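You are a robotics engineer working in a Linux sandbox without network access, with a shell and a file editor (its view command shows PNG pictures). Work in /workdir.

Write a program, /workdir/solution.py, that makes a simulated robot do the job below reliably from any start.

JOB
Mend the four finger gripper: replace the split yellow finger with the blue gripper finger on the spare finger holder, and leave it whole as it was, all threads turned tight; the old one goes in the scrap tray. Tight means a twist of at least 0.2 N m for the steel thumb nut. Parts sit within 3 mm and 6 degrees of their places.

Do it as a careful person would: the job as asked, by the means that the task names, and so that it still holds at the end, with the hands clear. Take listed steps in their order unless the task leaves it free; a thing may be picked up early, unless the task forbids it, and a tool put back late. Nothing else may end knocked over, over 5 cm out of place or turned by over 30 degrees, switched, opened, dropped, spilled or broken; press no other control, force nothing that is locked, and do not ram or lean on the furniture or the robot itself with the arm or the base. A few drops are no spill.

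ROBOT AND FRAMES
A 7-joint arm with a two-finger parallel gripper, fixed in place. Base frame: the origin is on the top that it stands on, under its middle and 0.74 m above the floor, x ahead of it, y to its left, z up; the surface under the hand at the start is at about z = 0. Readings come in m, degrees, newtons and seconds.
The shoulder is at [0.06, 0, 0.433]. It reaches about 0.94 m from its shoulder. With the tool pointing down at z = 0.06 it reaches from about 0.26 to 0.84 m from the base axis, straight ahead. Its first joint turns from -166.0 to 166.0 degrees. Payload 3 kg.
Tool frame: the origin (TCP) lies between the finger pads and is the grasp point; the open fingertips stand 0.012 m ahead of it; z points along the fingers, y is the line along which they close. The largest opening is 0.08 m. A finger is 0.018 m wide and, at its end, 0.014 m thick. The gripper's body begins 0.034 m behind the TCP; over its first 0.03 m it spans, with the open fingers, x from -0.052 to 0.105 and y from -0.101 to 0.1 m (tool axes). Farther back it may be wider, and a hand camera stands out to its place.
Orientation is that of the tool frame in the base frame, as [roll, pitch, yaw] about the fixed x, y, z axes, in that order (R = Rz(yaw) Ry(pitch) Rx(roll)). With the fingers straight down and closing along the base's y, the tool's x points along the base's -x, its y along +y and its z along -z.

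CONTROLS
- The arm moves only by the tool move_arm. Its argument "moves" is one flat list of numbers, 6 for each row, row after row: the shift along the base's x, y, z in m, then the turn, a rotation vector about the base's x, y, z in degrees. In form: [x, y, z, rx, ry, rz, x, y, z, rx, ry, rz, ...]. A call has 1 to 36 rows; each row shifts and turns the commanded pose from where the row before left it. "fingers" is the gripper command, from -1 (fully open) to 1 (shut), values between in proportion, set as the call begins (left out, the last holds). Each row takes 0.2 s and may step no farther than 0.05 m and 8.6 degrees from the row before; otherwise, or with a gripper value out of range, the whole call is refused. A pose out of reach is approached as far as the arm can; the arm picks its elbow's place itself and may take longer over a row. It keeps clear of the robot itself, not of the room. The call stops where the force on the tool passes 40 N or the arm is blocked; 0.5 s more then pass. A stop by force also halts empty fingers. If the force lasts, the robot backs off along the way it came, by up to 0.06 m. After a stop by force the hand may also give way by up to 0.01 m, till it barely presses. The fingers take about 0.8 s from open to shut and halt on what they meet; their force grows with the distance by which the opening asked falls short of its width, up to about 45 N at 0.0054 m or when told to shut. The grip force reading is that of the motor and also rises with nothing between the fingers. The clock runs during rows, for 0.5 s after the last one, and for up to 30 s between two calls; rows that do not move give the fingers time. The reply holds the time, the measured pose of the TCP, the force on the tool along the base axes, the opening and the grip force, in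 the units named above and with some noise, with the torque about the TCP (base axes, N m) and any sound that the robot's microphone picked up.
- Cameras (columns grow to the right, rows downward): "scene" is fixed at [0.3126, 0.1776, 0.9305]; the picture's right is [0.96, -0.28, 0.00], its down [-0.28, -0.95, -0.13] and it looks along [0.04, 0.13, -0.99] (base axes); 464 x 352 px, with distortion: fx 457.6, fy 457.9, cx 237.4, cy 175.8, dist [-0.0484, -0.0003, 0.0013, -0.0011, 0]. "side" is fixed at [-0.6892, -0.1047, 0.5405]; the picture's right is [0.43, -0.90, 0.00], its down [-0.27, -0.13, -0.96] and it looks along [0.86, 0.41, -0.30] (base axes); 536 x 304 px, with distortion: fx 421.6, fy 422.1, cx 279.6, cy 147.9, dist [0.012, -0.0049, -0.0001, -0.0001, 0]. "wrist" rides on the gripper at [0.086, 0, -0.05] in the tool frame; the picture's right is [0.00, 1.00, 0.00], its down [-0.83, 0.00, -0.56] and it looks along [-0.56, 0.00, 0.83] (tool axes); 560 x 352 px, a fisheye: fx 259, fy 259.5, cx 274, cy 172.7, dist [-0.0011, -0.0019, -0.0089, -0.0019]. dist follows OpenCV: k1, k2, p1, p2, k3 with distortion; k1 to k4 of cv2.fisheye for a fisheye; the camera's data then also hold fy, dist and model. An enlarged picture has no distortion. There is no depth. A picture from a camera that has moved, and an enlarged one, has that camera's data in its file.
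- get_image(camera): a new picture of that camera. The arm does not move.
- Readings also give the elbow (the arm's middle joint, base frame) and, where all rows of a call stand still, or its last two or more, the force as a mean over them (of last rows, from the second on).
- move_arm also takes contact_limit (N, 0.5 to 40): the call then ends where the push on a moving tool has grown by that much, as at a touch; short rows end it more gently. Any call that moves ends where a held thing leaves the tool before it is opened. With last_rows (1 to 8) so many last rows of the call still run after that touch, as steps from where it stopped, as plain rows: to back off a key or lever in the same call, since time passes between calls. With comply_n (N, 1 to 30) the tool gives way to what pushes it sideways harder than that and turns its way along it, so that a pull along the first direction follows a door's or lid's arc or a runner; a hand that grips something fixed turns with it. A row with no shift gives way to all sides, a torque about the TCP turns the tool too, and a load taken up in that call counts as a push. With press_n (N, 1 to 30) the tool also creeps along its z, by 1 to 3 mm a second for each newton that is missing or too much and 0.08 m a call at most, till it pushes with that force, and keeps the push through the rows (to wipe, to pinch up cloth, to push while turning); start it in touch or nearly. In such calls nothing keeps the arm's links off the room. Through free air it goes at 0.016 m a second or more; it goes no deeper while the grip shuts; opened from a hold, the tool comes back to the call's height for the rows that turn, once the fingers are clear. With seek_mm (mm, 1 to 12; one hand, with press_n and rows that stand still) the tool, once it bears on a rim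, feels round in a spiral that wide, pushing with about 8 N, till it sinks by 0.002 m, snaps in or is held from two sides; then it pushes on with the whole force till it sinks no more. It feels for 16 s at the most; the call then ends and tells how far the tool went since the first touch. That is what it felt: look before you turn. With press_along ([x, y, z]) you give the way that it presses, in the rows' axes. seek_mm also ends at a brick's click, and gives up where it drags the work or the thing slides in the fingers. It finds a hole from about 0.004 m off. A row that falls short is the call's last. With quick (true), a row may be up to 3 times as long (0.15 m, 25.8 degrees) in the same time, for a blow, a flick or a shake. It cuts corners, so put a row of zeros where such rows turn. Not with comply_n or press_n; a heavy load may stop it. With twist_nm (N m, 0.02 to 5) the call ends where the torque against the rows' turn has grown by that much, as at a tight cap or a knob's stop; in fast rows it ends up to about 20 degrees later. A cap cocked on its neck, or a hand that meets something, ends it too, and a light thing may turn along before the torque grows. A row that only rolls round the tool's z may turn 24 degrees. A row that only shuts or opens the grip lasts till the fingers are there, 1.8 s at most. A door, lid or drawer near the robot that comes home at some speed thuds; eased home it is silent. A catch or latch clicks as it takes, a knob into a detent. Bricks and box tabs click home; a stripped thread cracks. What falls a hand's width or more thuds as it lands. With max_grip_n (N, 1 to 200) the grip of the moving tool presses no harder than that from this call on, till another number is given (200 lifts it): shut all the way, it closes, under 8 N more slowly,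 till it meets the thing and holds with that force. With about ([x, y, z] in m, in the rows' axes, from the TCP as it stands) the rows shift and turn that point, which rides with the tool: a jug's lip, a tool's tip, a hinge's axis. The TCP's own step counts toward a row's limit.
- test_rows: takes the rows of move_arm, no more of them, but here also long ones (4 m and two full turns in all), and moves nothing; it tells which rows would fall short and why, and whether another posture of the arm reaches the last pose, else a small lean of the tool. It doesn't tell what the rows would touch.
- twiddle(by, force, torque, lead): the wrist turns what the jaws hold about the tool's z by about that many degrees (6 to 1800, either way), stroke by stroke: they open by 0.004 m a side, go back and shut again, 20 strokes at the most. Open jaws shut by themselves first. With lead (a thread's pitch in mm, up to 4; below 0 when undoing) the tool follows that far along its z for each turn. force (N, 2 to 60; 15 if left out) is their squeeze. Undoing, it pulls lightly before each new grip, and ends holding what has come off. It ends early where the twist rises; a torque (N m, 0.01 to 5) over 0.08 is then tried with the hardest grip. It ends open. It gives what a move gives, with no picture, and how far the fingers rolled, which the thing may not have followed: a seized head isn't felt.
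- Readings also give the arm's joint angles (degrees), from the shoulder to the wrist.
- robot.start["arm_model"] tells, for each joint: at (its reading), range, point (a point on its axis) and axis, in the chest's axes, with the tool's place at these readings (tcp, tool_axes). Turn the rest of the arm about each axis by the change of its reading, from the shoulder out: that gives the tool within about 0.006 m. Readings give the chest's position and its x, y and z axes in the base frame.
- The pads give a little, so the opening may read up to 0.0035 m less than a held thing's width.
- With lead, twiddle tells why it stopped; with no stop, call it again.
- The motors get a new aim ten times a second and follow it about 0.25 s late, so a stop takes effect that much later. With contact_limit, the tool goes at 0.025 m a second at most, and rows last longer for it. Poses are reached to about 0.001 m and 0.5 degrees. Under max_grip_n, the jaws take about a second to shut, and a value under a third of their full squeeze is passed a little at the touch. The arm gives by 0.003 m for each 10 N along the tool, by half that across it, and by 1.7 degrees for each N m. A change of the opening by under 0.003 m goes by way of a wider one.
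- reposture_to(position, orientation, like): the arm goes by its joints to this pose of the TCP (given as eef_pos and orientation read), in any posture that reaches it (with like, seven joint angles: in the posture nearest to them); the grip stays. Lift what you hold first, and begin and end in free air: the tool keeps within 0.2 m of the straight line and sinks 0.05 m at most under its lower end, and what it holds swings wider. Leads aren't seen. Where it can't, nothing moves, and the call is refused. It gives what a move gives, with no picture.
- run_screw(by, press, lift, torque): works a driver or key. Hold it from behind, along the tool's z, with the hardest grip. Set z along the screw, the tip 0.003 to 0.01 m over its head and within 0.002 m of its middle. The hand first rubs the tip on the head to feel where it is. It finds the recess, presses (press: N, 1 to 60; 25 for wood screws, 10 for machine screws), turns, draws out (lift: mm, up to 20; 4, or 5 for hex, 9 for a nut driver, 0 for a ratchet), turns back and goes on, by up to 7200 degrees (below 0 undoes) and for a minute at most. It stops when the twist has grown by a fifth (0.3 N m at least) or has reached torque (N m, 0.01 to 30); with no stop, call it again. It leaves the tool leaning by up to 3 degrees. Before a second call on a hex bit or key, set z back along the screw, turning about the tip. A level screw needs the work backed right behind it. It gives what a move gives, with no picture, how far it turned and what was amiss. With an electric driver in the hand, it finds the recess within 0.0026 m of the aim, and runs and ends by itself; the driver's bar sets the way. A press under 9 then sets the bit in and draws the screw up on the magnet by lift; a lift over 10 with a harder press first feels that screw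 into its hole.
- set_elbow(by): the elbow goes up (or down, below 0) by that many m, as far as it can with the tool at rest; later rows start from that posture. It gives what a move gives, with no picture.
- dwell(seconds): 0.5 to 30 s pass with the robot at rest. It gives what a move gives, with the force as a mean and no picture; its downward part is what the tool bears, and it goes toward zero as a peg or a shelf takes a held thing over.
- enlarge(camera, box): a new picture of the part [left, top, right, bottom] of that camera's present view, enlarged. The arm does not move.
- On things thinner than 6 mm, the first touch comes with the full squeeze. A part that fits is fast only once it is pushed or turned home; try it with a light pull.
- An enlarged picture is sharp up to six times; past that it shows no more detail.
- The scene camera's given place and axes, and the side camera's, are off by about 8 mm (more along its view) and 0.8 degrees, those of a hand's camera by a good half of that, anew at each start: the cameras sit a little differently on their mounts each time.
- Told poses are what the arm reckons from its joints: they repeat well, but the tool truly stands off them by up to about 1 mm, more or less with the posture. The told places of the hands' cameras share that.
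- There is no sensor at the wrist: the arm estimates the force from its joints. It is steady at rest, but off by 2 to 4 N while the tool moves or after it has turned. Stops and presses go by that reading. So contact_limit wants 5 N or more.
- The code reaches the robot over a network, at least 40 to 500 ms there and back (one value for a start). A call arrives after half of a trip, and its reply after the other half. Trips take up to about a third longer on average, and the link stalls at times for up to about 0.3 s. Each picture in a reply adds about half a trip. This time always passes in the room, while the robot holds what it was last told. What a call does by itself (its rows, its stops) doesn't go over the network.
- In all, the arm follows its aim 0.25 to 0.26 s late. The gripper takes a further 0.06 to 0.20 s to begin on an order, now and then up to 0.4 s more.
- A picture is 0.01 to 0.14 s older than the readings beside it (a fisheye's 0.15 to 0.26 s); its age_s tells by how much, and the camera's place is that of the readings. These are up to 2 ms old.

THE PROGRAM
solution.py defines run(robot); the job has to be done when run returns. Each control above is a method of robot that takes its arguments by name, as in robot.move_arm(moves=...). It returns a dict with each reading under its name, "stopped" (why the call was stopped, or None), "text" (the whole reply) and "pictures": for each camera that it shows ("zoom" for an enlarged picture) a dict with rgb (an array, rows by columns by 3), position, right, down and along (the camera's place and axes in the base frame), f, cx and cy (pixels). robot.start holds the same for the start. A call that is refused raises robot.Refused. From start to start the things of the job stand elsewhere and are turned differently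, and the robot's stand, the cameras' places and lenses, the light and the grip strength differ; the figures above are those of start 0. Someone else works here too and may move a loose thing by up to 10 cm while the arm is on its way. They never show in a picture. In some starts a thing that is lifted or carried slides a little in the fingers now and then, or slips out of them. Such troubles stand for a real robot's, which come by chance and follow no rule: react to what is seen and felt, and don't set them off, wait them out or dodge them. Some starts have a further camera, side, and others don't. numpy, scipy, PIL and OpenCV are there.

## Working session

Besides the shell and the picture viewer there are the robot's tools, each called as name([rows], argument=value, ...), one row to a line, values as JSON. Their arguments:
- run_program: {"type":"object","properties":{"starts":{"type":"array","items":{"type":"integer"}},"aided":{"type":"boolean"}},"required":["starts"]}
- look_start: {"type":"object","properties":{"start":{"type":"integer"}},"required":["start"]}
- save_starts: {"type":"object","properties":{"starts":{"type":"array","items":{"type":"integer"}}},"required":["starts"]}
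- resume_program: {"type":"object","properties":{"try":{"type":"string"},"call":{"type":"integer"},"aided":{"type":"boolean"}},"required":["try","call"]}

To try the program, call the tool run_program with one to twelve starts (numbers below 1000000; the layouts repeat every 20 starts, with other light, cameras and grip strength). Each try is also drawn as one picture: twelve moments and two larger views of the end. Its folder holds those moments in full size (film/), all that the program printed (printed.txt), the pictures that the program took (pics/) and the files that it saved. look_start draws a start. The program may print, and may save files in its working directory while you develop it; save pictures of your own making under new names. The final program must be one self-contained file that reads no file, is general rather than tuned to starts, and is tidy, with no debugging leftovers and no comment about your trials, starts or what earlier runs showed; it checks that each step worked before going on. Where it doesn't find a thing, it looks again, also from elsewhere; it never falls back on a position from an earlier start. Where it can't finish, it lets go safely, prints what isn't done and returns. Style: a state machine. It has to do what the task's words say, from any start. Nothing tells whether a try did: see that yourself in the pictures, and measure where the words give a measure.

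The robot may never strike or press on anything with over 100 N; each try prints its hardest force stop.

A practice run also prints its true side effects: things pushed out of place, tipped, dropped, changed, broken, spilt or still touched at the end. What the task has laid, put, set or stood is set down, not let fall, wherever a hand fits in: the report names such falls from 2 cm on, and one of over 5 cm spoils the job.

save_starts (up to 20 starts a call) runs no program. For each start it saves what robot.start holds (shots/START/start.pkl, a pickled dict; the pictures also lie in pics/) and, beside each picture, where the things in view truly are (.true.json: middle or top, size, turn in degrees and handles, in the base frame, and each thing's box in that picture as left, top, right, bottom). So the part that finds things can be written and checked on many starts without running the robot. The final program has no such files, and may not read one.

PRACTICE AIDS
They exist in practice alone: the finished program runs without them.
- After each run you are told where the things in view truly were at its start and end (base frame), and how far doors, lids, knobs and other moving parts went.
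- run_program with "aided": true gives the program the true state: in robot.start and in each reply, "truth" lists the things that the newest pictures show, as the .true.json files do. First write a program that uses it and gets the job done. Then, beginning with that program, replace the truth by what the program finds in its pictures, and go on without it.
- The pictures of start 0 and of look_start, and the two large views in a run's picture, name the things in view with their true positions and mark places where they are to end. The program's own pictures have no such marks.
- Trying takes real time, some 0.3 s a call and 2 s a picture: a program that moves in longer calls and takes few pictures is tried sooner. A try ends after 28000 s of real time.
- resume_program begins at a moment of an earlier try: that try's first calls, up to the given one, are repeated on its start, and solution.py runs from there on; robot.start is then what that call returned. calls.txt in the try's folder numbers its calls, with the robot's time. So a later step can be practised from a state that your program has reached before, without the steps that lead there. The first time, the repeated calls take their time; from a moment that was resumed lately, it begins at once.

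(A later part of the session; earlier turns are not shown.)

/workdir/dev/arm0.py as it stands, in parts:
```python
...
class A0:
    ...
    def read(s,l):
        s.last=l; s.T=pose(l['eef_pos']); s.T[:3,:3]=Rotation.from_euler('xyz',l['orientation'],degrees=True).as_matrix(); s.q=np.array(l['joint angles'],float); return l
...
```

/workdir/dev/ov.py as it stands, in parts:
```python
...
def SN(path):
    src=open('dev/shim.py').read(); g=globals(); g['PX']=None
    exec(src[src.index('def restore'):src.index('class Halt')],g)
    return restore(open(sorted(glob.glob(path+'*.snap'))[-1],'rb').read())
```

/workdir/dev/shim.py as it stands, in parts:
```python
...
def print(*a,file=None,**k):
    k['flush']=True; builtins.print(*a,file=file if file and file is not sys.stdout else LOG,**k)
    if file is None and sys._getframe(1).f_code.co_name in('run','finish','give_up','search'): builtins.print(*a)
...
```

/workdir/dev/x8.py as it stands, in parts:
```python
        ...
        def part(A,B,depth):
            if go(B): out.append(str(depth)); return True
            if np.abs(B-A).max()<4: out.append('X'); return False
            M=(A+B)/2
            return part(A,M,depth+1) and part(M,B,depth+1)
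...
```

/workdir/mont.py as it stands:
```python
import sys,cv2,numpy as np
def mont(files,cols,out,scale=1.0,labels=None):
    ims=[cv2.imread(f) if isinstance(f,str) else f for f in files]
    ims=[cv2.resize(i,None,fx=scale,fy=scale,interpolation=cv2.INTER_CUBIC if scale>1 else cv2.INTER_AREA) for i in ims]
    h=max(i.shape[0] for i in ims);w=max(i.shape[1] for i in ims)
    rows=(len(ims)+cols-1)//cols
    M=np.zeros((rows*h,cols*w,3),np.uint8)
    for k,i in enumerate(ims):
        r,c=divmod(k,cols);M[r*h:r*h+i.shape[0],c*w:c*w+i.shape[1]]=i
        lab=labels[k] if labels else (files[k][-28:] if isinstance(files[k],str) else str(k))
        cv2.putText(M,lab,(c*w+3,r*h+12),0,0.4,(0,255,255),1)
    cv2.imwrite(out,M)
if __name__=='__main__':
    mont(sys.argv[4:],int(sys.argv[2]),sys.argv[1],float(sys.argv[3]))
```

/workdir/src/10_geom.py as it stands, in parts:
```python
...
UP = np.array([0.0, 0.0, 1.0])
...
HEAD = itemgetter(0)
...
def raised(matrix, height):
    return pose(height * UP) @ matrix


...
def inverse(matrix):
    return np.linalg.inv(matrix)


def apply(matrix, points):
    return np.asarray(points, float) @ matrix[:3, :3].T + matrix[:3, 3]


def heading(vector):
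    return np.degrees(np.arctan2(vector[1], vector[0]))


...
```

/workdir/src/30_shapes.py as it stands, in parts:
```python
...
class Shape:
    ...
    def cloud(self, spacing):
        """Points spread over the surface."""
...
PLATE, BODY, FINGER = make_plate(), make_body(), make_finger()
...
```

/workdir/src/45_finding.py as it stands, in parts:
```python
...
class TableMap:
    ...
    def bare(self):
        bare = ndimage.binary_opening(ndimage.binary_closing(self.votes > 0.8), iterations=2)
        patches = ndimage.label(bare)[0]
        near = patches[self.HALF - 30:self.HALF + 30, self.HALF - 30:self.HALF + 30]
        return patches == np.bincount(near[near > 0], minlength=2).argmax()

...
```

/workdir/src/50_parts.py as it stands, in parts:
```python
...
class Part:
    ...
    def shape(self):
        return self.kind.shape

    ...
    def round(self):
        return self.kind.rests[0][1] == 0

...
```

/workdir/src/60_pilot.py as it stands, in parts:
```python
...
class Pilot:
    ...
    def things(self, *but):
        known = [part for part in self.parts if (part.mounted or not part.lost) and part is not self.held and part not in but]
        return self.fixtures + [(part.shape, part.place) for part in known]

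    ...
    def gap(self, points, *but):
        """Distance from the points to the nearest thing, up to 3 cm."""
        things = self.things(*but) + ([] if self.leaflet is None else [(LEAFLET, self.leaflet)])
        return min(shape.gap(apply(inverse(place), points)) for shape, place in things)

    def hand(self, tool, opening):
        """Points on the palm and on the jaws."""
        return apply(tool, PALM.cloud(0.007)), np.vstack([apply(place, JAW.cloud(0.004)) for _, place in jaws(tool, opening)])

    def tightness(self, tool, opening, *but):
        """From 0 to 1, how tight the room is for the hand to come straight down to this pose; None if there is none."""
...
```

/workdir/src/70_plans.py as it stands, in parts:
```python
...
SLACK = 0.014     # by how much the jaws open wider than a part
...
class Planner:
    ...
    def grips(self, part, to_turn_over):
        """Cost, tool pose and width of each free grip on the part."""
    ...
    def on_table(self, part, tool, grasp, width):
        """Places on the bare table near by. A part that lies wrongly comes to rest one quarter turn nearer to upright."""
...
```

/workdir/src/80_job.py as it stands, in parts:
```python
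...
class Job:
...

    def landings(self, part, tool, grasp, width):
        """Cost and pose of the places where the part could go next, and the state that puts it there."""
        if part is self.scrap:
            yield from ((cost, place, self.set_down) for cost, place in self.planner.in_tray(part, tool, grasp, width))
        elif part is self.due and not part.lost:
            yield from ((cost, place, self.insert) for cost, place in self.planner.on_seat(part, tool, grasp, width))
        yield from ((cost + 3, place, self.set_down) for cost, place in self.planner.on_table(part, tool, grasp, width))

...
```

```bash
cd /workdir && cat build.py dev/shim.py dev/ov.py dev/sub.py dry.py t48.py; ls runs/047_start206 | head -80
```

```text
"""build.py [final] | [extra=file] [snap=path] [code=...]"""
import sys,glob,base64,os
s=''.join(open(f).read() for f in sorted(glob.glob('src/*.py')))
a=dict(x.split('=',1) if '=' in x else (x,1) for x in sys.argv[1:])
if 'final' not in a:
    s+=open('dev/shim.py').read()
    if 'snap' in a:
        f=glob.glob(a['snap']+'*.snap'); f.sort(key=os.path.getmtime); f=f[-1]; n,st=os.path.basename(f)[1:-5].split('_',1)
        s+='SNAP=%r; SNAP_N=%d; SNAP_STATE=%r\n'%(base64.b64encode(open(f,'rb').read()).decode(),int(n),st); print(f,int(n),st)
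    if 'extra' in a: s+=open(a['extra']).read()
    if 'code' in a: s+=a['code']+'\n'
open('solution.py','w').write(s); compile(s,'solution.py','exec')


# ======== development shim
import pickle, time, base64, traceback, sys
np.set_printoptions(precision=4,suppress=True,linewidth=200)
import builtins
LOG=open('log.txt','w')
def print(*a,file=None,**k):
    k['flush']=True; builtins.print(*a,file=file if file and file is not sys.stdout else LOG,**k)
    if file is None and sys._getframe(1).f_code.co_name in('run','finish','give_up','search'): builtins.print(*a)
class Proxy:
    def __init__(s,r): s.__dict__.update(r=r,n=0,t=0,last=None,pic=0,truth={},log=open('moves.txt','w'))
    def __getattr__(s,k):
        a=getattr(s.r,k)
        if k in('start','Refused'): return a
        def f(**kw):
            r=a(**kw); s.__dict__['n']+=1
            for t in r.get('truth') or []: pass
            if r.get('truth'): s.__dict__['truth']=r['truth']
            if 't' in r and 'eef_pos' in r:
                s.__dict__['t']=r['t']; s.__dict__['last']=r
                snd=[x for x in r['text'].split('\n') if 'sound' in x or 'hear' in x or 'micro' in x]
                print(s.n,r['t'],k,len(kw.get('moves',[]))//6,{a:b for a,b in kw.items() if a not in('moves','like')},r['eef_pos'],r['orientation'],'F',r['wrist_force'],'T',r['ft_torque'],'op',r['opening'],r['grasp_force'],'j',r['joint angles'],(r['stopped'] or '')[:70],snd or '',file=s.log,flush=True)
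                if snd: print('   sound',s.n,snd)
            return r
        return f
def mm(x): return np.round(np.asarray(x)*1000,1)
def show(P): return '%s yaw %.1f tilt %.1f'%(mm(P[:3,3]),heading(P[:3,0]),tilt_of(P))
PX=None; SAVE=[]
_look=Arm.look
def look(self,*a,**k):
    v=_look(self,*a,**k); v.tool=self.tool; v.n=PX.n; v.opening=self.opening
    if KEEP: pickle.dump(dict(v.__dict__,screens=None),open('v%04d.pkl'%PX.n,'wb'))
    return v
Arm.look=look
_fit=fit
def fit(parts,place,views,doubt,screens=(),camera_doubt=(0,0)):
    P,q=_fit(parts,place,views,doubt,screens,camera_doubt); who=sys._getframe(1).f_code.co_name
    if who!='recognise':
        c=parts[0][1][:3,3] if who=='locate_in_hand' else np.zeros(3)
        quiet=who=='locate_in_hand' and sys._getframe(3).f_code.co_name=='slide' and q>0.7 and np.linalg.norm(apply(P,c)-c)<0.001
        print('   fit',who,[v.n for v in views],'q %.2f'%q,mm(apply(P,c)-apply(place,c)),np.round(difference(place,P)[1],1),file=PX.log if quiet else sys.stdout)
    return P,q
_rec=Eyes.recognise
def rec(self,part,point,views):
    q,P=_rec(self,part,point,views); print('   recognise',part.name,[v.n for v in views],mm(point),'%.2f'%q,P is not None and show(P)); return q,P
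Eyes.recognise=rec
_rep=Arm.reposture
def rep(self,goal,j):
    r=_rep(self,goal,j)
    if not r: print('   refused',self.joints.round(),j.round())
    return r
_sw=Pilot.swing_to
def sw(self,j):
    r=_sw(self,j); print('   swing',j.round(),r); return r
Pilot.swing_to=sw
Arm.reposture=rep
_feel=Arm.feel
def feel(self,z,stride,limit=6.0):
    r=_feel(self,z,stride,limit)
    if not r: print('   touch',PX.n,'at',mm(self.tool[:3,3]),'for',mm(z),sys._getframe(1).f_code.co_name)
    return r
Arm.feel=feel
_stroke=Job.stroke
def stroke(self,m,way,**k):
    r=_stroke(self,m,way,**k)
    if r or k.get('swing',9)<5: print('%s%.2f'%('S' if r else '-',k['twist_nm']),end=' ')
    return r
Job.stroke=stroke
def snapshot(job,name):
    def enc(o):
        if isinstance(o,Shape): return ('G',next(k for k,v in globals().items() if v is o))
        if isinstance(o,Kind): return ('G',next(k for k,v in globals().items() if v is o))
        if isinstance(o,(list,tuple)): return ('L' if isinstance(o,list) else 'T',[enc(x) for x in o])
        if isinstance(o,Proxy): return ('R',)
        if isinstance(o,View): return ('V',None)
        if isinstance(o,TableMap): return ('M',o.base,o.votes.astype(np.float16))
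        if isinstance(o,(Job,Arm,Pilot,Eyes,Planner,Part,Kinematics)):
            if id(o) in seen: return ('S',id(o))
            seen.add(id(o)); return ('O',type(o).__name__,id(o),{k:enc(v) for k,v in o.__dict__.items() if k!='views'})
        if isinstance(o,dict) and 'rgb' in o: return ('V',dict(o,rgb=np.zeros(o['rgb'].shape[:2]+(1,),bool)))
        return ('V',o)
    seen=set(); import zlib; open('s%04d_%s.snap'%(PX.n,name),'wb').write(zlib.compress(pickle.dumps(enc(job))))
def restore(data):
    import zlib; made={}
    def dec(e):
        k=e[0]
        if k=='G': return globals()[e[1]]
        if k in'LT': return (list if k=='L' else tuple)(dec(x) for x in e[1])
        if k=='R': return PX
        if k=='V': return e[1]
        if k=='M': m=TableMap(e[1]); m.votes=e[2].astype(float); return m
        if k=='S': return made[e[1]]
        o=object.__new__(globals()[e[1]]); made[e[2]]=o
        for a,b in e[3].items(): o.__dict__[a]=dec(b)
        return o
    j=dec(pickle.loads(zlib.decompress(data))); j.views=[]; return j
class Halt(BaseException): pass
def traced(name):
    f=getattr(Job,name)
    def g(self):
        snapshot(self,name)
        p=self.part
        if name not in('choose',): print('[%d t%.0f cpu%.0f] %s %s'%(PX.n,PX.t,time.process_time(),name,(p.name if p and name not in('search','inspect','finish') else '')), ('-> '+show(self.target)) if name in('set_down','insert') else '')
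        if HALT(self,name): raise Halt()
        try: return f(self)
        except (Trouble,PX.Refused): raise
        except Exception: traceback.print_exc(file=sys.stdout); raise Halt()
    g.__name__=name; setattr(Job,name,g)
for n in 'survey choose search reach loosen lift carry set_down insert tighten release recover inspect finish give_up'.split(): traced(n)
def run(robot):
    global PX
    PX=Proxy(robot)
    try:
        if SNAP:
            job=restore(base64.b64decode(SNAP)); job.setbacks=0; PX.__dict__['n']=SNAP_N; PATCH(job); job.run(getattr(job,SNAP_STATE))
        else:
            job=Job(PX); job.run(job.survey)
    except Halt: print('halted')
    except Exception: traceback.print_exc(file=sys.stdout)
KEEP=True; SNAP=None
HALT=lambda job,name: False
PATCH=lambda job: None
import pickle,glob,sys,time,json
from mont import mont
for f in sorted(glob.glob('src/*.py')): exec(open(f).read())
np.set_printoptions(precision=4,suppress=True,linewidth=200)
L=lambda f:pickle.load(open(f,'rb'))
def truth(s):
    th={}
    for f in sorted(glob.glob(f'shots/{s%20}/pics/*.true.json')):
        for t in json.load(open(f))['things']:
            th[(t['name'],tuple(t.get('centre',t.get('top'))))]=t
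    return th
def true_base(s): return yawed(45,[np.array(k[1]) for k in truth(s) if k[0]=='retainer plate'][0]*[1,1,0])
def draw(v,things,screens=(),k=2,wire=(),crop=None):
    im=cv2.resize(np.ascontiguousarray(v.rgb[...,::-1]),None,fx=k,fy=k,interpolation=cv2.INTER_CUBIC)
    if things:
        P,T=visible_edges(v,things,screens)
        for p in v.project(P): cv2.circle(im,tuple(int(x) for x in np.round(((p+0.5)*k-0.5)*8)),8,(255,0,255),-1,cv2.LINE_AA,3)
    for sh,pl in wire:
        for c in sh.corners:
            h=cv2.convexHull(np.round((v.project(apply(pl,c))+0.5)*k).astype(np.int32)); cv2.polylines(im,[h],True,(0,255,255),1,cv2.LINE_AA)
    if crop:
        c=((v.project(P).min(0)+v.project(P).max(0))/2*k).astype(int); x,y=np.clip(c-crop//2,0,np.maximum(np.array(im.shape[1::-1])-crop,0)); im=im[y:y+crop,x:x+crop]
    return im
def classes(m):
    im=np.zeros(m['table'].shape+(3,),np.uint8)
    for n,c in dict(table=(60,140,60),blue=(255,100,0),red=(0,0,255),yellow=(0,220,255),plain=(140,140,140)).items(): im[m[n]]=c
    return im
def LV(f):
    v=object.__new__(View); v.__dict__.update(L(f)); v.screens=jaws(v.tool,v.opening); return v
def SN(path):
    src=open('dev/shim.py').read(); g=globals(); g['PX']=None
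    exec(src[src.index('def restore'):src.index('class Halt')],g)
    return restore(open(sorted(glob.glob(path+'*.snap'))[-1],'rb').read())
def sub(f,*pairs):
    s=open(f).read()
    for a,b in pairs:
        assert s.count(a)==1,(f,a,s.count(a)); s=s.replace(a,b)
    open(f,'w').write(s)
def cut(f,a,b):
    s=open(f).read(); i=s.index(a); return s[i:s.index(b,i)]
exec(open('dev/ov.py').read())
import traceback
class Fake:
    class Refused(Exception): pass
    def __init__(s,st):
        s.start=st; s.k=Kinematics(st); s.q=np.array(st['joint angles'],float)[None]; s.T=s.k.forward(s.q)[0][0]; s.op=0.08; s.n=0; s.job=None; s.worst=99; s.reps=0; s.mingap=9; s.low=set()
    def reply(s,stop=None):
        T=s.k.forward(s.q)[0][0]; s.n+=1
        return dict(eef_pos=T[:3,3],orientation=Rotation.from_matrix(T[:3,:3]).as_euler('xyz',degrees=True),opening=s.op,wrist_force=[0,0,0],ft_torque=[0,0,0],stopped=stop,**{'joint angles':s.q[0]})
    def move_arm(s,moves,fingers=None,contact_limit=None,twist_nm=None,**kw):
        if fingers is not None: s.op=s.job.width if fingers==1 else 0.04*(1-fingers)
        for r in np.reshape(moves,(-1,6)):
            assert np.linalg.norm(r[:3])<=0.05 and np.linalg.norm(r[3:])<=8.6,r
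            N=pose(s.T[:3,3]+r[:3],r[3:])@pose(-s.T[:3,3])@s.T; p=s.job.pilot.held
            if p and contact_limit and r[2]<0:
                P=N@s.job.pilot.grasp
                floor=(p.seat[2,3]+THREAD*(p.kind is THUMB_NUT)) if apart(P,p.seat)<0.01 else P[2,3]-p.shape.bottom(P)+TRAY_FLOOR*(p is s.job.scrap)
                if P[2,3]<floor-0.0005: return s.reply('as was asked')
            s.T=N
            if np.abs(r).max()>0:
                q,_=s.k.solve(s.q,s.T,3); s.q=np.clip(q,s.k.low-[0,0,0,14,0,0,0],s.k.high); s.worst=min(s.worst,s.k.margin(s.q)[0])
                if s.k.margin(s.q)[0]<2.5: s.low.add((sys._getframe(3).f_code.co_name,s.job.part and s.job.part.name,int(np.argmin(np.minimum(s.q-s.k.low,s.k.high-s.q)))))
        return s.reply()
    def dwell(s,seconds): return s.reply()
    def reposture_to(s,position,orientation,like):
        s.q=np.array(like)[None]; s.T=s.k.forward(s.q)[0][0]; s.reps+=1

        return s.reply()
def world(s):
    st=L(f'shots/{s}/start.pkl'); th=truth(s); B=true_base(s); R=Fake(st); job=Job(R); R.job=job; e=job.eyes; job.arm.note(R.reply()); job.arm.aim=job.arm.tool
    sp=[(k[1],t['yaw']) for k,t in th.items() if k[0]=='blue gripper finger' and k[1][2]<0.06][0]; tr=[(k[1],t['yaw']) for k,t in th.items() if k[0]=='mend scrap'][0]
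    lf=[(k[1],t['yaw']) for k,t in th.items() if k[0]=='gripper leaflet']
    LF=yawed(lf[0][1]+180,(*lf[0][0][:2],0))@pose((0,0.0965,0)) if lf else B@pose((0,-0.13,0))
    SP=yawed(sp[1],(*sp[0][:2],0)); TR=yawed(tr[1],(*tr[0][:2],0))
    def map_bench(base,view):
        e.map=TableMap(B); P=e.map.points; Q=apply(inverse(B),P); ok=(Q[...,1]<0.225)&(apply(inverse(LF),P)[...,1]>0)&~((P[...,0]<0.165)&(np.abs(P[...,1])<0.24))
        for T,x,y in((B,.1,.03),(B,.06,.06),(SP,.02,.02),(TR,.08,.06),(B@pose((-.24,.1,0)),.035,.035)): ok&=~(np.abs(apply(inverse(T),P)[...,:2])<(x,y)).all(-1)
        e.map.votes=ok*2.; job.pilot.leaflet=LF; return []
    def cal(base,g): e.base=B
    e.find_base=lambda:(e.overview(B[:3,3]) or B,SLOTS[1],None); e.map_bench=map_bench; e.calibrate=cal; job.arm.look=lambda *a:None
    e.watch=lambda v:True; e.confirm=lambda p:True; e.locate_in_hand=lambda v:job.pilot.grasp; e.seat_offset=lambda v:np.zeros(3)
    job.survey(); job.tray.place,job.tray.lost=TR,False; job.parts[1].place,job.parts[1].lost=SP,False
    def search():
        p=next(p for p in job.parts if p.lost); t=tilt_of(p.place); p.lost=False
        if t<30: P=levelled(p.place)
        else: P=pose(turn=unit(np.cross(p.place[:3,2],UP))*(t-90))@p.place; P[:3,3]=p.place[:3,3]
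        p.place=raised(P,-p.shape.bottom(P)); return job.choose
    job.search=search
    def loosen():
        m=job.arm.aim
        for i in range(3):
            job.stroke(m,1)
            if job.cramped(m): print('cramped',i); return job.release
        job.arm.move(raised(m,THREAD)); job.part.threaded=False; job.part.place=raised(job.part.place,THREAD); return job.lift
    def tighten():
        m=job.arm.aim; job.pilot.held=None; job.part.threaded=True
        for i in range(3):
            job.stroke(m,-1)
            if i>2 and job.cramped(m): print('cramped',i); return job.release
        job.part.tight=True; job.part.place=job.part.seat; return job.release
    job.loosen,job.tighten=loosen,tighten; e.confirm=lambda p,v=None:True; job.arm.look=lambda *a:View(job.arm.wrist_picture,job.arm.tool@job.arm.mount)
    return job,R,B
def drive(job,R,B):
    state=job.choose; picks=0; bad=[]
    while state:
        name=state.__name__; t=time.time()
        try: state=state()
        except Trouble as tr:
            bad.append((name,job.part.name,str(tr))); state=job.recover if len(bad)<3 else None
        picks+=name=='lift'
        if V and name in('reach','carry'):
            T=inverse(B)@job.arm.tool; print('%-6s %-20s uv %s yaw %4.0f lean %3.0f  j %s %.1fs'%(name,job.part.name,np.round(T[:3,3],3),heading(T[:3,0]),np.degrees(np.arcsin(T[2,0])),job.arm.joints.round(),time.time()-t))
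    return picks,bad
if __name__=='__main__':
    S=[int(a) for a in sys.argv[1:]] or range(20); V=len(S)==1
    for s in S:
        t=time.time(); job,R,B=world(s); picks,bad=drive(job,R,B); print(s,'picks',picks,'reps',R.reps,'margin %.0f'%R.worst,'cpu %.0f'%(time.time()-t),bad,R.low or '',flush=True)
exec(open('dry.py').read().split("if __name__")[0]); V=False
job,R,B=world(int(sys.argv[1])); p=job.pilot
go=Pilot.go
class Stop(Exception): pass
def why(self,joints):
    here = self.model.tool_at(joints)[:3, 3]
    tries = np.random.default_rng(0).normal(joints, (8, 25, 8, 15, 8, 20, 1), (3000, 7))
    print('    own link room',self.link_room(joints[None]).round(),'margin ok',(self.model.margin(tries) > EASE).sum(),'link ok',(self.link_room(tries) > EASE).sum(), 'here',here)
    tries = tries[(self.model.margin(tries) > EASE) & (self.link_room(tries) > EASE)]
    points = self.model.forward(tries)[0][:, :3, 3]
    order = np.argsort(np.linalg.norm(points - here, axis=1) + 0.001 * np.linalg.norm(tries - joints, axis=1))
    for high in tries[order][points[order, 2] > HIGH - 0.015][:8]:
        line = np.linspace(joints, high, int(np.abs(high - joints).max() / 6) + 12)[1:-1]
        print('    ',high.round(),self.link_room(line).min().round(),''.join('.' if self.is_free(t,self.load) else 'x' for t in self.model.forward(line)[0]))
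def dbg(self,choices):
    try: 
        c=go(self,choices)
        if self.held and self.held is job.due and c[-1]!=job.insert and self.held is not job.scrap: print('not to seat'); raise Trouble('x')
        return c
    except Trouble:
        print('FAIL',job.part.name,'held',self.held and self.held.name,'at',self.arm.joints.round(),len(choices))
        why(self,self.arm.joints)
        for c in choices[:3]:
            T=inverse(B)@c[1]; J=self.model.postures(c[1]); e=self.ease(J,[c[1],c[1],*c[2]]); way=self.route(self.arm.tool,c[1],self.load)
            print('  %.2f'%c[0],T[:3,3].round(3),'yaw %.0f lean %.0f'%(heading(T[:3,0]),np.degrees(np.arcsin(T[2,0]))),len(J),len(J) and (np.sort(e)[::-1][:5].round(),J[e.argmax()].round()))
            if len(J) and e.max()>EASE: why(self,J[e.argmax()])
        raise Stop
Pilot.go=dbg
try: drive(job,R,B)
except Stop: pass
calls.txt
film
film.png
moves.txt
pics
printed.txt
s0000_survey.snap
s0027_choose.snap
s0027_search.snap
s0034_choose.snap
s0034_search.snap
s0040_choose.snap
s0040_reach.snap
s0047_loosen.snap
s0148_lift.snap
s0151_carry.snap
s0154_set_down.snap
s0159_release.snap
s0164_choose.snap
s0164_reach.snap
s0189_loosen.snap
s0290_lift.snap
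s0293_carry.snap
s0296_set_down.snap
s0301_release.snap
s0306_choose.snap
s0306_reach.snap
s0337_lift.snap
s0340_carry.snap
s0343_set_down.snap
s0348_release.snap
s0353_choose.snap
s0353_reach.snap
s0360_lift.snap
s0363_carry.snap
s0366_set_down.snap
s0371_release.snap
s0376_choose.snap
s0376_reach.snap
s0376_recover.snap
s0378_choose.snap
s0378_reach.snap
s0378_recover.snap
s0380_choose.snap
s0380_reach.snap
s0380_recover.snap
s0382_choose.snap
s0382_reach.snap
s0382_recover.snap
s0384_choose.snap
s0384_reach.snap
s0384_recover.snap
s0386_choose.snap
s0386_reach.snap
s0386_recover.snap
s0388_choose.snap
s0388_reach.snap
s0388_recover.snap
s0390_choose.snap
s0390_reach.snap
s0390_recover.snap
s0392_choose.snap
s0392_reach.snap
s0392_recover.snap
s0394_choose.snap
s0394_reach.snap
s0394_recover.snap
s0396_choose.snap
s0396_reach.snap
s0396_recover.snap
s0398_choose.snap
s0398_reach.snap
s0398_recover.snap
s0400_choose.snap
s0400_reach.snap
s0400_recover.snap
solution.py
v0003.pkl
v0006.pkl
v0009.pkl
```

```bash
cd /workdir && cat > t59.py <<'EOF'
exec(open('dev/ov.py').read())
import os
def first_fail(run):
    fs=sorted(glob.glob(run+'/s*_recover.snap')); 
    for f in fs:
        g=f.replace('recover','reach')
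        if os.path.exists(g): return g[:-5]
for run in sys.argv[1:]:
    f=first_fail(run); job=SN(f); B=job.eyes.base; part=job.part; pl=job.planner; pilot=job.pilot
    print('==',f,part.name,'due',job.due.name,'kept',None if pl.kept is None else (inverse(B)@pl.kept)[:2,3])
    LF=inverse(B)@pilot.leaflet; print('leaflet',LF[:2,3],heading(LF[:3,0]))
    for p in pilot.parts:
        if not p.mounted: Q=inverse(B)@p.place; print('   ',p.name,Q[:3,3],'%.0f'%heading(Q[:3,0]),p.lost)
    t=time.time(); G=list(islice(pl.grips(part,False),8)); print('grips',len(G),time.time()-t)
    for cost,tool,width in G:
        T=inverse(B)@tool; grasp=inverse(tool)@part.place
        t=time.time(); Ls=list(islice(job.landings(part,tool,grasp,width),3))
        print('  %.2f'%cost,T[:3,3],'yaw %.0f lean %.0f'%(heading(T[:3,0]),np.degrees(np.arcsin(T[2,0]))),'landings',[(round(c,2),(inverse(B)@P)[:2,3].round(3),s.__name__) for c,P,s in Ls],'%.1fs'%(time.time()-t))
    m=job.eyes.map; im=np.dstack([m.bare()*np.uint8(120)]*3); im[...,1]+=(m.votes>0.8)*np.uint8(80); k=4; im=cv2.resize(im,None,fx=k,fy=k,interpolation=cv2.INTER_NEAREST)
    for sh,P in pilot.things()+([(PLATE,pl.kept)] if pl.kept is not None else []):
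        for c in sh.corners:
            q=(apply(inverse(B)@P,c)[:,:2]/m.CELL+m.HALF+0.5)*k; cv2.polylines(im,[cv2.convexHull(q.astype(np.int32))],True,(0,0,255),1)
    cv2.imwrite('v/m_%s.png'%run[-3:],im[::-1][220:720,130:830])
EOF
python3 t59.py runs/047_start206 runs/047_start207 runs/047_start202 runs/047_start219; python3 -c "
import cv2,numpy as np
I=[cv2.imread(f'/workdir/v/m_{s}.png') for s in (206,207,202,219)]
cv2.imwrite('/workdir/v/a.png',np.vstack([np.hstack(I[:2]),np.hstack(I[2:])]))"
```

```text
== runs/047_start206/s0376_reach retainer plate due split yellow finger kept None
leaflet [-0.0024 -0.1562] 1.8019419404397294
    scrap tray [0.1336 0.019  0.0001] 108 False
    spare blue finger [-0.1261  0.1451  0.0009] -113 False
    far spacer [ 0.24   -0.0597  0.005 ] 0 False
    near spacer [-0.0392  0.1402  0.005 ] -30 False
    near thumb nut [-0.1201 -0.0798  0.0075] -30 False
    far thumb nut [ 0.1997 -0.0997  0.0075] 30 False
grips 7 0.6007115840911865
  0.69 [0.064  0.     0.0862] yaw -180 lean 7 landings [] 0.4s
  1.16 [0.064  0.     0.0852] yaw -180 lean 0 landings [] 0.4s
  1.36 [0.064  0.     0.0873] yaw -180 lean 17 landings [] 0.3s
  2.17 [-0.064   0.      0.0862] yaw 0 lean 7 landings [] 0.6s
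  2.64 [-0.064   0.      0.0852] yaw 0 lean 0 landings [] 0.6s
  2.53 [0.064  0.     0.0882] yaw -180 lean 38 landings [] 0.4s
  2.84 [-0.064   0.      0.0873] yaw 0 lean 17 landings [] 0.6s
== runs/047_start207/s0438_reach retainer plate due split yellow finger kept None
leaflet [ 0.0063 -0.1461] 0.7089149966195231
    scrap tray [ 0.1636  0.0048 -0.0003] -49 False
    spare blue finger [-0.1026  0.1088  0.0014] 155 False
    far spacer [0.1005 0.1402 0.005 ] 0 False
    near spacer [0.0012 0.1214 0.005 ] 60 False
    near thumb nut [-0.0797 -0.0804  0.0075] 30 False
    far thumb nut [0.0606 0.1204 0.0075] 0 False
grips 7 0.5789811611175537
  0.74 [ 0.064  -0.      0.0862] yaw -180 lean 7 landings [] 0.3s
  1.20 [ 0.064  -0.      0.0852] yaw -180 lean 0 landings [] 0.3s
  1.40 [ 0.064  -0.      0.0873] yaw -180 lean 17 landings [] 0.3s
  2.13 [-0.064   0.      0.0862] yaw 0 lean 7 landings [] 0.5s
  2.59 [-0.064   0.      0.0852] yaw 0 lean 0 landings [] 0.5s
  2.79 [-0.064   0.      0.0873] yaw 0 lean 17 landings [] 0.5s
  2.57 [ 0.064  -0.      0.0882] yaw -180 lean 38 landings [] 0.3s
== runs/047_start202/s0603_reach near spacer due near spacer kept [0.02 0.14]
leaflet [ 0.0004 -0.1193] -8.620441588558004
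    scrap tray [ 0.2899 -0.0201  0.    ] -0 False
    split yellow finger [ 0.2915 -0.0201  0.0041] 91 False
    near spacer [-0.0797 -0.0608  0.005 ] 60 False
    near thumb nut [-0.1404 -0.0005  0.0075] -0 False
    far thumb nut [ 0.1602 -0.0198  0.0075] -1 False
grips 0 0.18677878379821777
== runs/047_start219/s0620_reach near spacer due near spacer kept [0.   0.14]
leaflet [-0.0099 -0.1328] 4.259064299267415
    scrap tray [ 0.1638 -0.0035  0.0001] 96 False
    split yellow finger [ 0.1639 -0.0053  0.0044] 91 False
    near spacer [-0.0796 -0.0998  0.005 ] 90 False
    near thumb nut [-0.1602  0.0001  0.0075] -90 False
    far thumb nut [0.1604 0.1399 0.0075] -0 False
grips 0 0.2506887912750244
```

View /workdir/v/a.png

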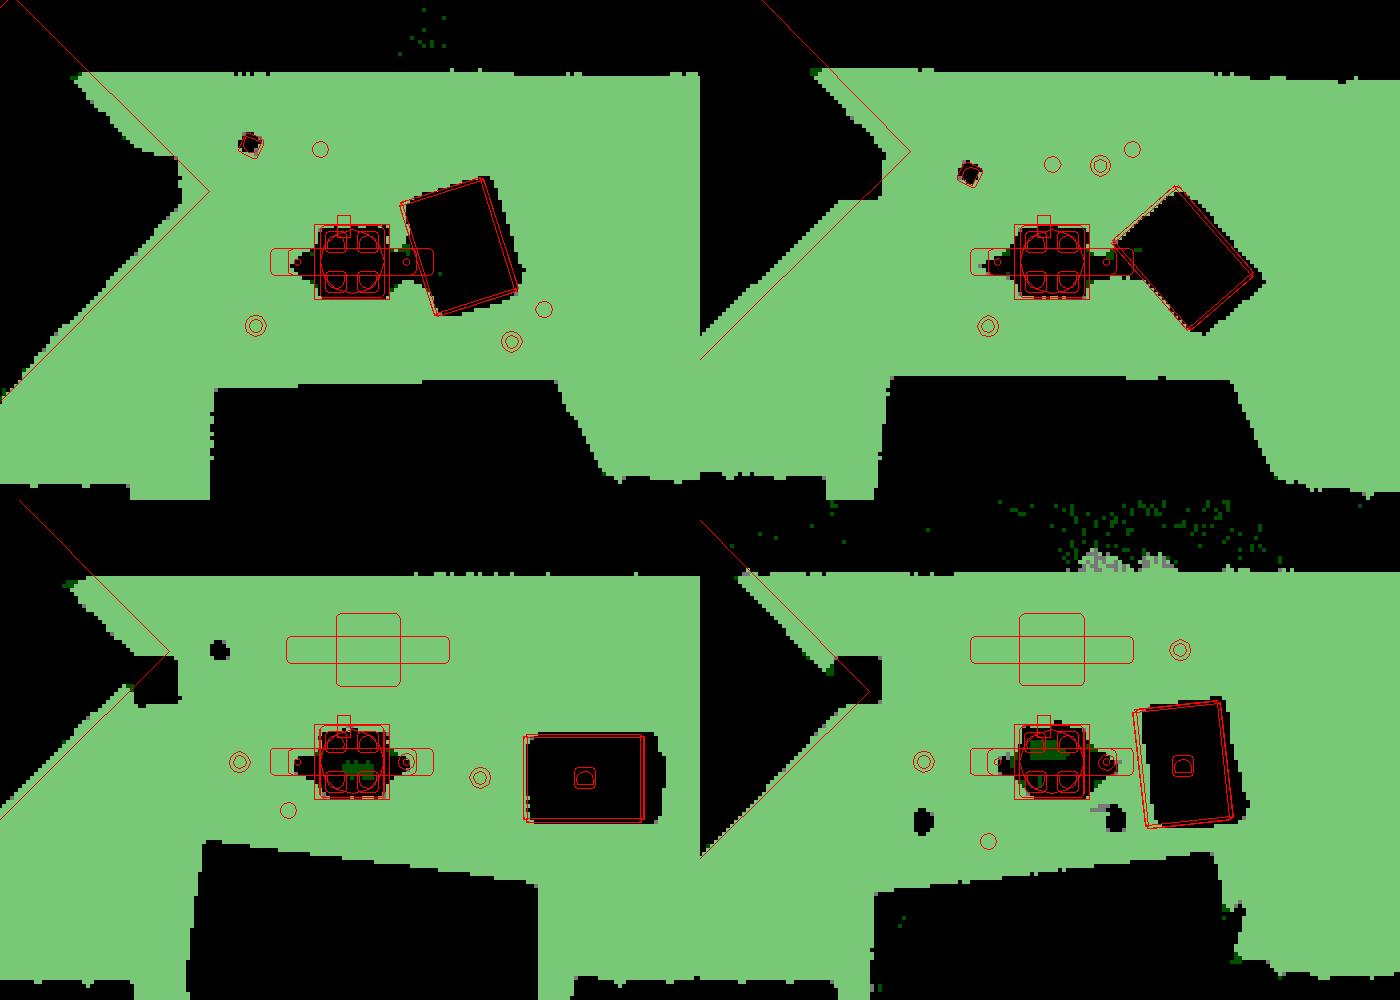

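```bash
cd /workdir && cat > t60.py <<'EOF'
exec(open('dev/ov.py').read())
for f in ('runs/047_start206/s0376_reach','runs/047_start207/s0438_reach','runs/047_start206/s0040_reach','runs/047_start207/s00*_reach'):
    job=SN(f); B=job.eyes.base; pl=job.planner; pilot=job.pilot; part=job.parts[5]
    print(f,B[:3,3],heading(B[:3,0]))
    cost,tool,width=next(pl.grips(part,False)); grasp=inverse(tool)@part.place
    def wr(part,grasp,width,options,gap):
        print('options',len(options))
        for cost,place in sorted(options,key=HEAD)[:400:25]:
            put=place@inverse(grasp); Q=inverse(B)@place; palm,tips=pilot.hand(put,width+SLACK)
            print('  %.2f'%cost,Q[:2,3],'%.0f'%heading(Q[:3,0]),'gap %.3f'%pilot.gap(apply(raised(place,0.005),part.shape.cloud(0.005)),part),pl.tightness(part,put,width,part),'tips z %.4f'%tips[:,2].min(),'palm gap %.3f tips gap %.3f'%(pilot.gap(palm,part),pilot.gap(tips+0.002*UP,part)))
    pl.with_room=wr; pl.on_table(part,tool,grasp,width)
EOF
python3 t60.py
```

```text
runs/047_start206/s0376_reach [ 0.3356  0.2855 -0.0008] 44.96831019595603
options 352
  1.58 [0.02 0.16] -0 gap -0.004 None tips z 0.0004 palm gap 0.016 tips gap 0.019
  2.13 [-0.08  0.1 ] 30 gap -0.004 None tips z 0.0004 palm gap -0.008 tips gap -0.000
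  2.49 [0.1  0.18] -0 gap 0.030 None tips z 0.0004 palm gap 0.015 tips gap 0.019
  2.79 [0.14 0.18] -0 gap 0.023 None tips z 0.0004 palm gap 0.019 tips gap 0.030
  3.35 [-0.16 -0.1 ] -0 gap -0.004 None tips z 0.0004 palm gap -0.012 tips gap 0.002
  3.94 [-0.12  0.1 ] 90 gap -0.006 None tips z 0.0004 palm gap -0.006 tips gap 0.007
  4.25 [0.24 0.14] -30 gap 0.025 None tips z 0.0004 palm gap 0.030 tips gap 0.030
  4.42 [0.3  0.02] -90 gap 0.030 None tips z 0.0004 palm gap 0.017 tips gap 0.013
  4.58 [0.28 0.02] -90 gap 0.013 None tips z 0.0004 palm gap 0.016 tips gap -0.002
  4.79 [ 0.3  -0.04] -90 gap 0.005 None tips z 0.0004 palm gap 0.014 tips gap 0.030
  4.95 [0.28 0.16] -0 gap 0.030 None tips z 0.0004 palm gap 0.030 tips gap 0.030
  5.11 [-0.24 -0.22] -90 gap -0.012 None tips z 0.0004 palm gap -0.097 tips gap -0.050
  5.27 [0.34 0.04] 90 gap 0.030 None tips z 0.0004 palm gap 0.030 tips gap 0.030
  5.59 [0.36 0.04] -90 gap 0.030 None tips z 0.0004 palm gap 0.030 tips gap 0.030
  6.29 [0.36 0.1 ] -90 gap 0.030 None tips z 0.0004 palm gap 0.030 tips gap 0.030
runs/047_start207/s0438_reach [ 0.3707  0.2501 -0.0009] 45.36343697761275
options 302
  1.52 [0.06 0.14] -0 gap -0.004 None tips z 0.0003 palm gap 0.015 tips gap 0.010
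  2.06 [-0.08  0.08] 30 gap -0.006 None tips z 0.0003 palm gap -0.011 tips gap 0.009
  2.31 [-0.1   0.16] -0 gap -0.012 None tips z 0.0003 palm gap 0.006 tips gap 0.017
  2.52 [-0.1   0.08] 30 gap -0.006 None tips z 0.0003 palm gap -0.011 tips gap 0.009
  2.90 [-0.1   0.14] -30 gap -0.006 None tips z 0.0003 palm gap -0.006 tips gap 0.013
  3.45 [-0.12  0.06] 60 gap -0.006 None tips z 0.0003 palm gap -0.006 tips gap 0.001
  4.03 [-0.16 -0.04] -60 gap 0.013 None tips z 0.0003 palm gap 0.002 tips gap -0.001
  4.50 [0.26 0.1 ] -60 gap 0.030 None tips z 0.0003 palm gap 0.016 tips gap 0.016
  5.17 [-0.34 -0.2 ] -30 gap -0.012 None tips z 0.0003 palm gap -0.100 tips gap -0.050
  5.38 [0.3  0.08] -90 gap 0.022 None tips z 0.0003 palm gap 0.016 tips gap 0.012
  5.61 [ 0.32 -0.02] -90 gap 0.016 None tips z 0.0003 palm gap 0.021 tips gap 0.030
  5.80 [0.3  0.12] 60 gap 0.023 None tips z 0.0003 palm gap 0.030 tips gap 0.030
  6.26 [ 0.32 -0.14] -90 gap -0.012 None tips z 0.0003 palm gap -0.065 tips gap -0.041
runs/047_start206/s0040_reach [ 0.3356  0.2855 -0.0008] 44.96831019595603
options 328
  1.58 [0.02 0.16] -0 gap 0.025 None tips z 0.0004 palm gap 0.016 tips gap 0.019
  2.15 [-0.08  0.08] 30 gap 0.001 None tips z 0.0004 palm gap -0.011 tips gap 0.009
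  2.49 [0.1  0.18] -0 gap 0.030 None tips z 0.0004 palm gap 0.015 tips gap 0.019
  2.81 [-0.14  0.16] -0 gap -0.006 None tips z 0.0004 palm gap -0.004 tips gap 0.027
  3.43 [-0.14  0.12] 60 gap -0.006 None tips z 0.0004 palm gap -0.004 tips gap 0.018
  4.12 [0.26 0.1 ] -90 gap 0.030 None tips z 0.0004 palm gap 0.015 tips gap 0.018
  4.34 [-0.18 -0.12] 30 gap -0.010 None tips z 0.0004 palm gap 0.006 tips gap 0.030
  4.54 [0.26 0.16] -0 gap 0.030 None tips z 0.0004 palm gap 0.030 tips gap 0.030
  4.72 [ 0.32 -0.04] 90 gap 0.005 None tips z 0.0004 palm gap 0.023 tips gap 0.030
  4.88 [0.28 0.  ] -60 gap 0.028 None tips z 0.0004 palm gap 0.030 tips gap 0.030
  5.11 [-0.24 -0.22] -90 gap -0.012 None tips z 0.0004 palm gap -0.097 tips gap -0.050
  5.25 [ 0.3  -0.06] -60 gap -0.004 None tips z 0.0004 palm gap -0.008 tips gap 0.006
  5.57 [ 0.3  -0.08] -90 gap -0.012 None tips z 0.0004 palm gap -0.019 tips gap -0.002
  6.29 [0.36 0.1 ] -90 gap 0.030 None tips z 0.0004 palm gap 0.030 tips gap 0.030
runs/047_start207/s00*_reach [ 0.3707  0.2501 -0.0009] 45.36343697761275
options 276
  1.57 [0.04 0.14] -0 gap 0.025 None tips z 0.0003 palm gap 0.015 tips gap 0.018
  2.07 [0.02 0.14] -0 gap 0.012 None tips z 0.0003 palm gap 0.016 tips gap 0.030
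  2.34 [-0.04  0.18] -0 gap 0.022 None tips z 0.0003 palm gap 0.020 tips gap 0.030
  2.54 [0.04 0.16] -30 gap 0.023 None tips z 0.0003 palm gap -0.000 tips gap 0.030
  3.12 [-0.1   0.08] 60 gap -0.006 None tips z 0.0003 palm gap -0.004 tips gap 0.017
  3.65 [-0.16  0.02] 30 gap 0.014 None tips z 0.0003 palm gap -0.008 tips gap -0.000
  4.30 [0.22 0.16] 30 gap 0.005 None tips z 0.0003 palm gap 0.030 tips gap 0.030
  4.93 [0.28 0.08] -30 gap 0.028 None tips z 0.0003 palm gap 0.021 tips gap 0.030
  5.34 [0.34 0.06] -90 gap 0.030 None tips z 0.0003 palm gap 0.016 tips gap 0.026
  5.58 [-0.36 -0.2 ] -30 gap -0.012 None tips z 0.0003 palm gap -0.100 tips gap -0.050
  5.79 [ 0.34 -0.12] 90 gap -0.012 None tips z 0.0003 palm gap 0.016 tips gap 0.030
  6.78 [0.36 0.12] -90 gap 0.030 None tips z 0.0003 palm gap 0.030 tips gap 0.030
```

```bash
cd /workdir && for r in runs/047_start*; do echo "== $r"; awk '/^\[/{st=$4" "$5" "$6" "$7; n=$1} /swing/{ if (st ~ /carry/) print n, st, $0}' $r/printed.txt | awk '{print $1,$2,$3,$4,$5}' | uniq -c; done; grep -n -A12 "loosen near" runs/047_start201/printed.txt | head -40; sed -n '/^29[5-9] /p;/^30[0-3] /p' runs/047_start201/moves.txt | cut -c1-330
```

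```text
== runs/047_start200
      3 [315 carry near thumb nut
      3 [525 carry spare blue finger
== runs/047_start201
      1 [288 carry near thumb nut
== runs/047_start202
      3 [287 carry near thumb nut
== runs/047_start203
      3 [289 carry near thumb nut
      3 [475 carry spare blue finger
      3 [747 carry near thumb nut
== runs/047_start205
      3 [287 carry near thumb nut
      3 [730 carry near thumb nut
== runs/047_start206
== runs/047_start207
      3 [361 carry near spacer swing
== runs/047_start209
      3 [277 carry near thumb nut
      3 [462 carry spare blue finger
== runs/047_start210
      3 [430 carry split yellow finger
== runs/047_start212
      3 [321 carry near thumb nut
      3 [531 carry spare blue finger
      3 [853 carry near thumb nut
== runs/047_start218
== runs/047_start219
      3 [466 carry spare blue finger
23:[184 t371 cpu12] loosen near thumb nut 
24-[285 t603 cpu14] lift near thumb nut 
25-[288 t607 cpu14] carry near thumb nut 
26-   swing [   7.  -28.   18.  161. -143.  -22.  -98.] True
27-   sound 301 ['heard: thud, thud, thud']
28-carry: the held thing left the tool; the commanded pose is now the measured one
29-[301 t625 cpu15] recover near thumb nut 
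30-   sound 302 ['heard: thud']
31-[303 t628 cpu15] search  
32-   recognise near thumb nut [309, 313] [287.4 256.6   7.5] 0.00 False
33-   recognise near thumb nut [316, 319] [393.4 245.8  13. ] 0.00 False
34-   recognise near thumb nut [322, 325] [296.4 151.7  13. ] 0.81 [286.6 168.4 101.4] yaw 45.9 tilt 1.1
35-   swing [ 95.   4. -68. 127. -18.  67. -46.] True
295 617.2 reposture_to 0 {'position': [0.35901080562645804, 0.247059425744245, 0.3701347300212743], 'orientation': [176.46312253984888, -41.05665712217535, 38.447220368203666]} [0.3591, 0.2467, 0.3704] [176.5, -41.0, 38.3] F [1.0, -2.4, -1.0] T [0.28, -0.17, 0.18] op 0.0245 39.0 j [11.4, -25.9, 12.0, 160.0, -110.4, -11.7, -77.9]
296 618.4 reposture_to 0 {'position': [0.395732689840175, 0.255176062141932, 0.39038449883237236], 'orientation': [-161.53010085305542, -41.35365147300993, 1.2175777392858271]} [0.3956, 0.2559, 0.3905] [-161.4, -41.4, 1.1] F [0.6, 0.6, -0.8] T [-0.06, -0.21, -0.1] op 0.0245 38.9 j [16.4, -24.1, 7.2, 158.3, -98.9, -5.8, -62.8]  
297 619.6 reposture_to 0 {'position': [0.43063928937277707, 0.2505659095734789, 0.40469291501218885], 'orientation': [-145.21016420940285, -31.253147137870524, -31.191706791045153]} [0.4314, 0.2505, 0.4046] [-145.2, -31.1, -31.4] F [0.7, -0.6, 0.0] T [0.05, -0.11, 0.05] op 0.0245 38.4 j [18.9, -22.6, 3.8, 157.4, -83.3, -0.7, -51
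298 620.8 reposture_to 0 {'position': [0.46046762215359105, 0.2363599930316872, 0.4107923591971635], 'orientation': [-138.8849607698219, -15.96331197411576, -56.51728603851529]} [0.4602, 0.2364, 0.4109] [-139.0, -16.2, -56.4] F [1.5, 0.3, 1.2] T [-0.07, -0.07, -0.01] op 0.0245 39.0 j [20.0, -21.5, 2.4, 156.6, -68.1, 4.1, -40.5] 
299 622.0 reposture_to 0 {'position': [0.48256968305343084, 0.21665087386355375, 0.4080867637353178], 'orientation': [-140.63965767146777, -0.1168088617243632, -79.19954692386511]} [0.483, 0.2169, 0.4083] [-140.7, -0.2, -79.0] F [0.2, 1.0, 0.3] T [-0.31, -0.26, -0.02] op 0.0245 39.0 j [24.3, -19.9, -2.5, 155.4, -53.9, 9.6, -28.6
300 623.2 reposture_to 0 {'position': [0.4953351434190535, 0.19587628434723398, 0.39759280354288945], 'orientation': [-149.1624177669899, 12.772734950251412, -103.24533677204863]} [0.495, 0.1962, 0.3973] [-149.2, 12.7, -103.3] F [0.7, 1.5, 0.4] T [-0.25, 0.01, -0.07] op 0.0245 39.9 j [27.7, -18.5, -6.3, 154.3, -40.1, 15.2, -15.7
301 625.2 reposture_to 0 {'position': [0.4984729779186823, 0.17820774081361612, 0.38163258794310395], 'orientation': [-163.07415504040577, 19.391057561133938, -130.30545895888568]} [0.4979, 0.1784, 0.3814] [-162.9, 19.4, -130.1] F [1.2, 2.2, 0.3] T [-0.36, -0.13, 0.01] op 0.0 33.0 j [31.9, -17.2, -11.2, 153.4, -26.8, 20.3, -3.1]
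302 626.5 move_arm 1 {'fingers': 0.009999999999999898} [0.4979, 0.1784, 0.3814] [-162.9, 19.4, -130.1] F [1.0, 2.3, 0.2] T [-0.37, -0.15, 0.02] op 0.0399 0.0 j [31.9, -17.2, -11.2, 153.4, -26.8, 20.3, -3.1]  ['heard: thud']
303 627.8 move_arm 3 {'contact_limit': 12} [0.4979, 0.1783, 0.3908] [-162.9, 19.4, -130.1] F [-0.3, -0.9, -1.7] T [0.22, -0.1, -0.09] op 0.0399 0.1 j [32.4, -18.4, -11.3, 152.9, -25.9, 22.1, -4.0]  
```

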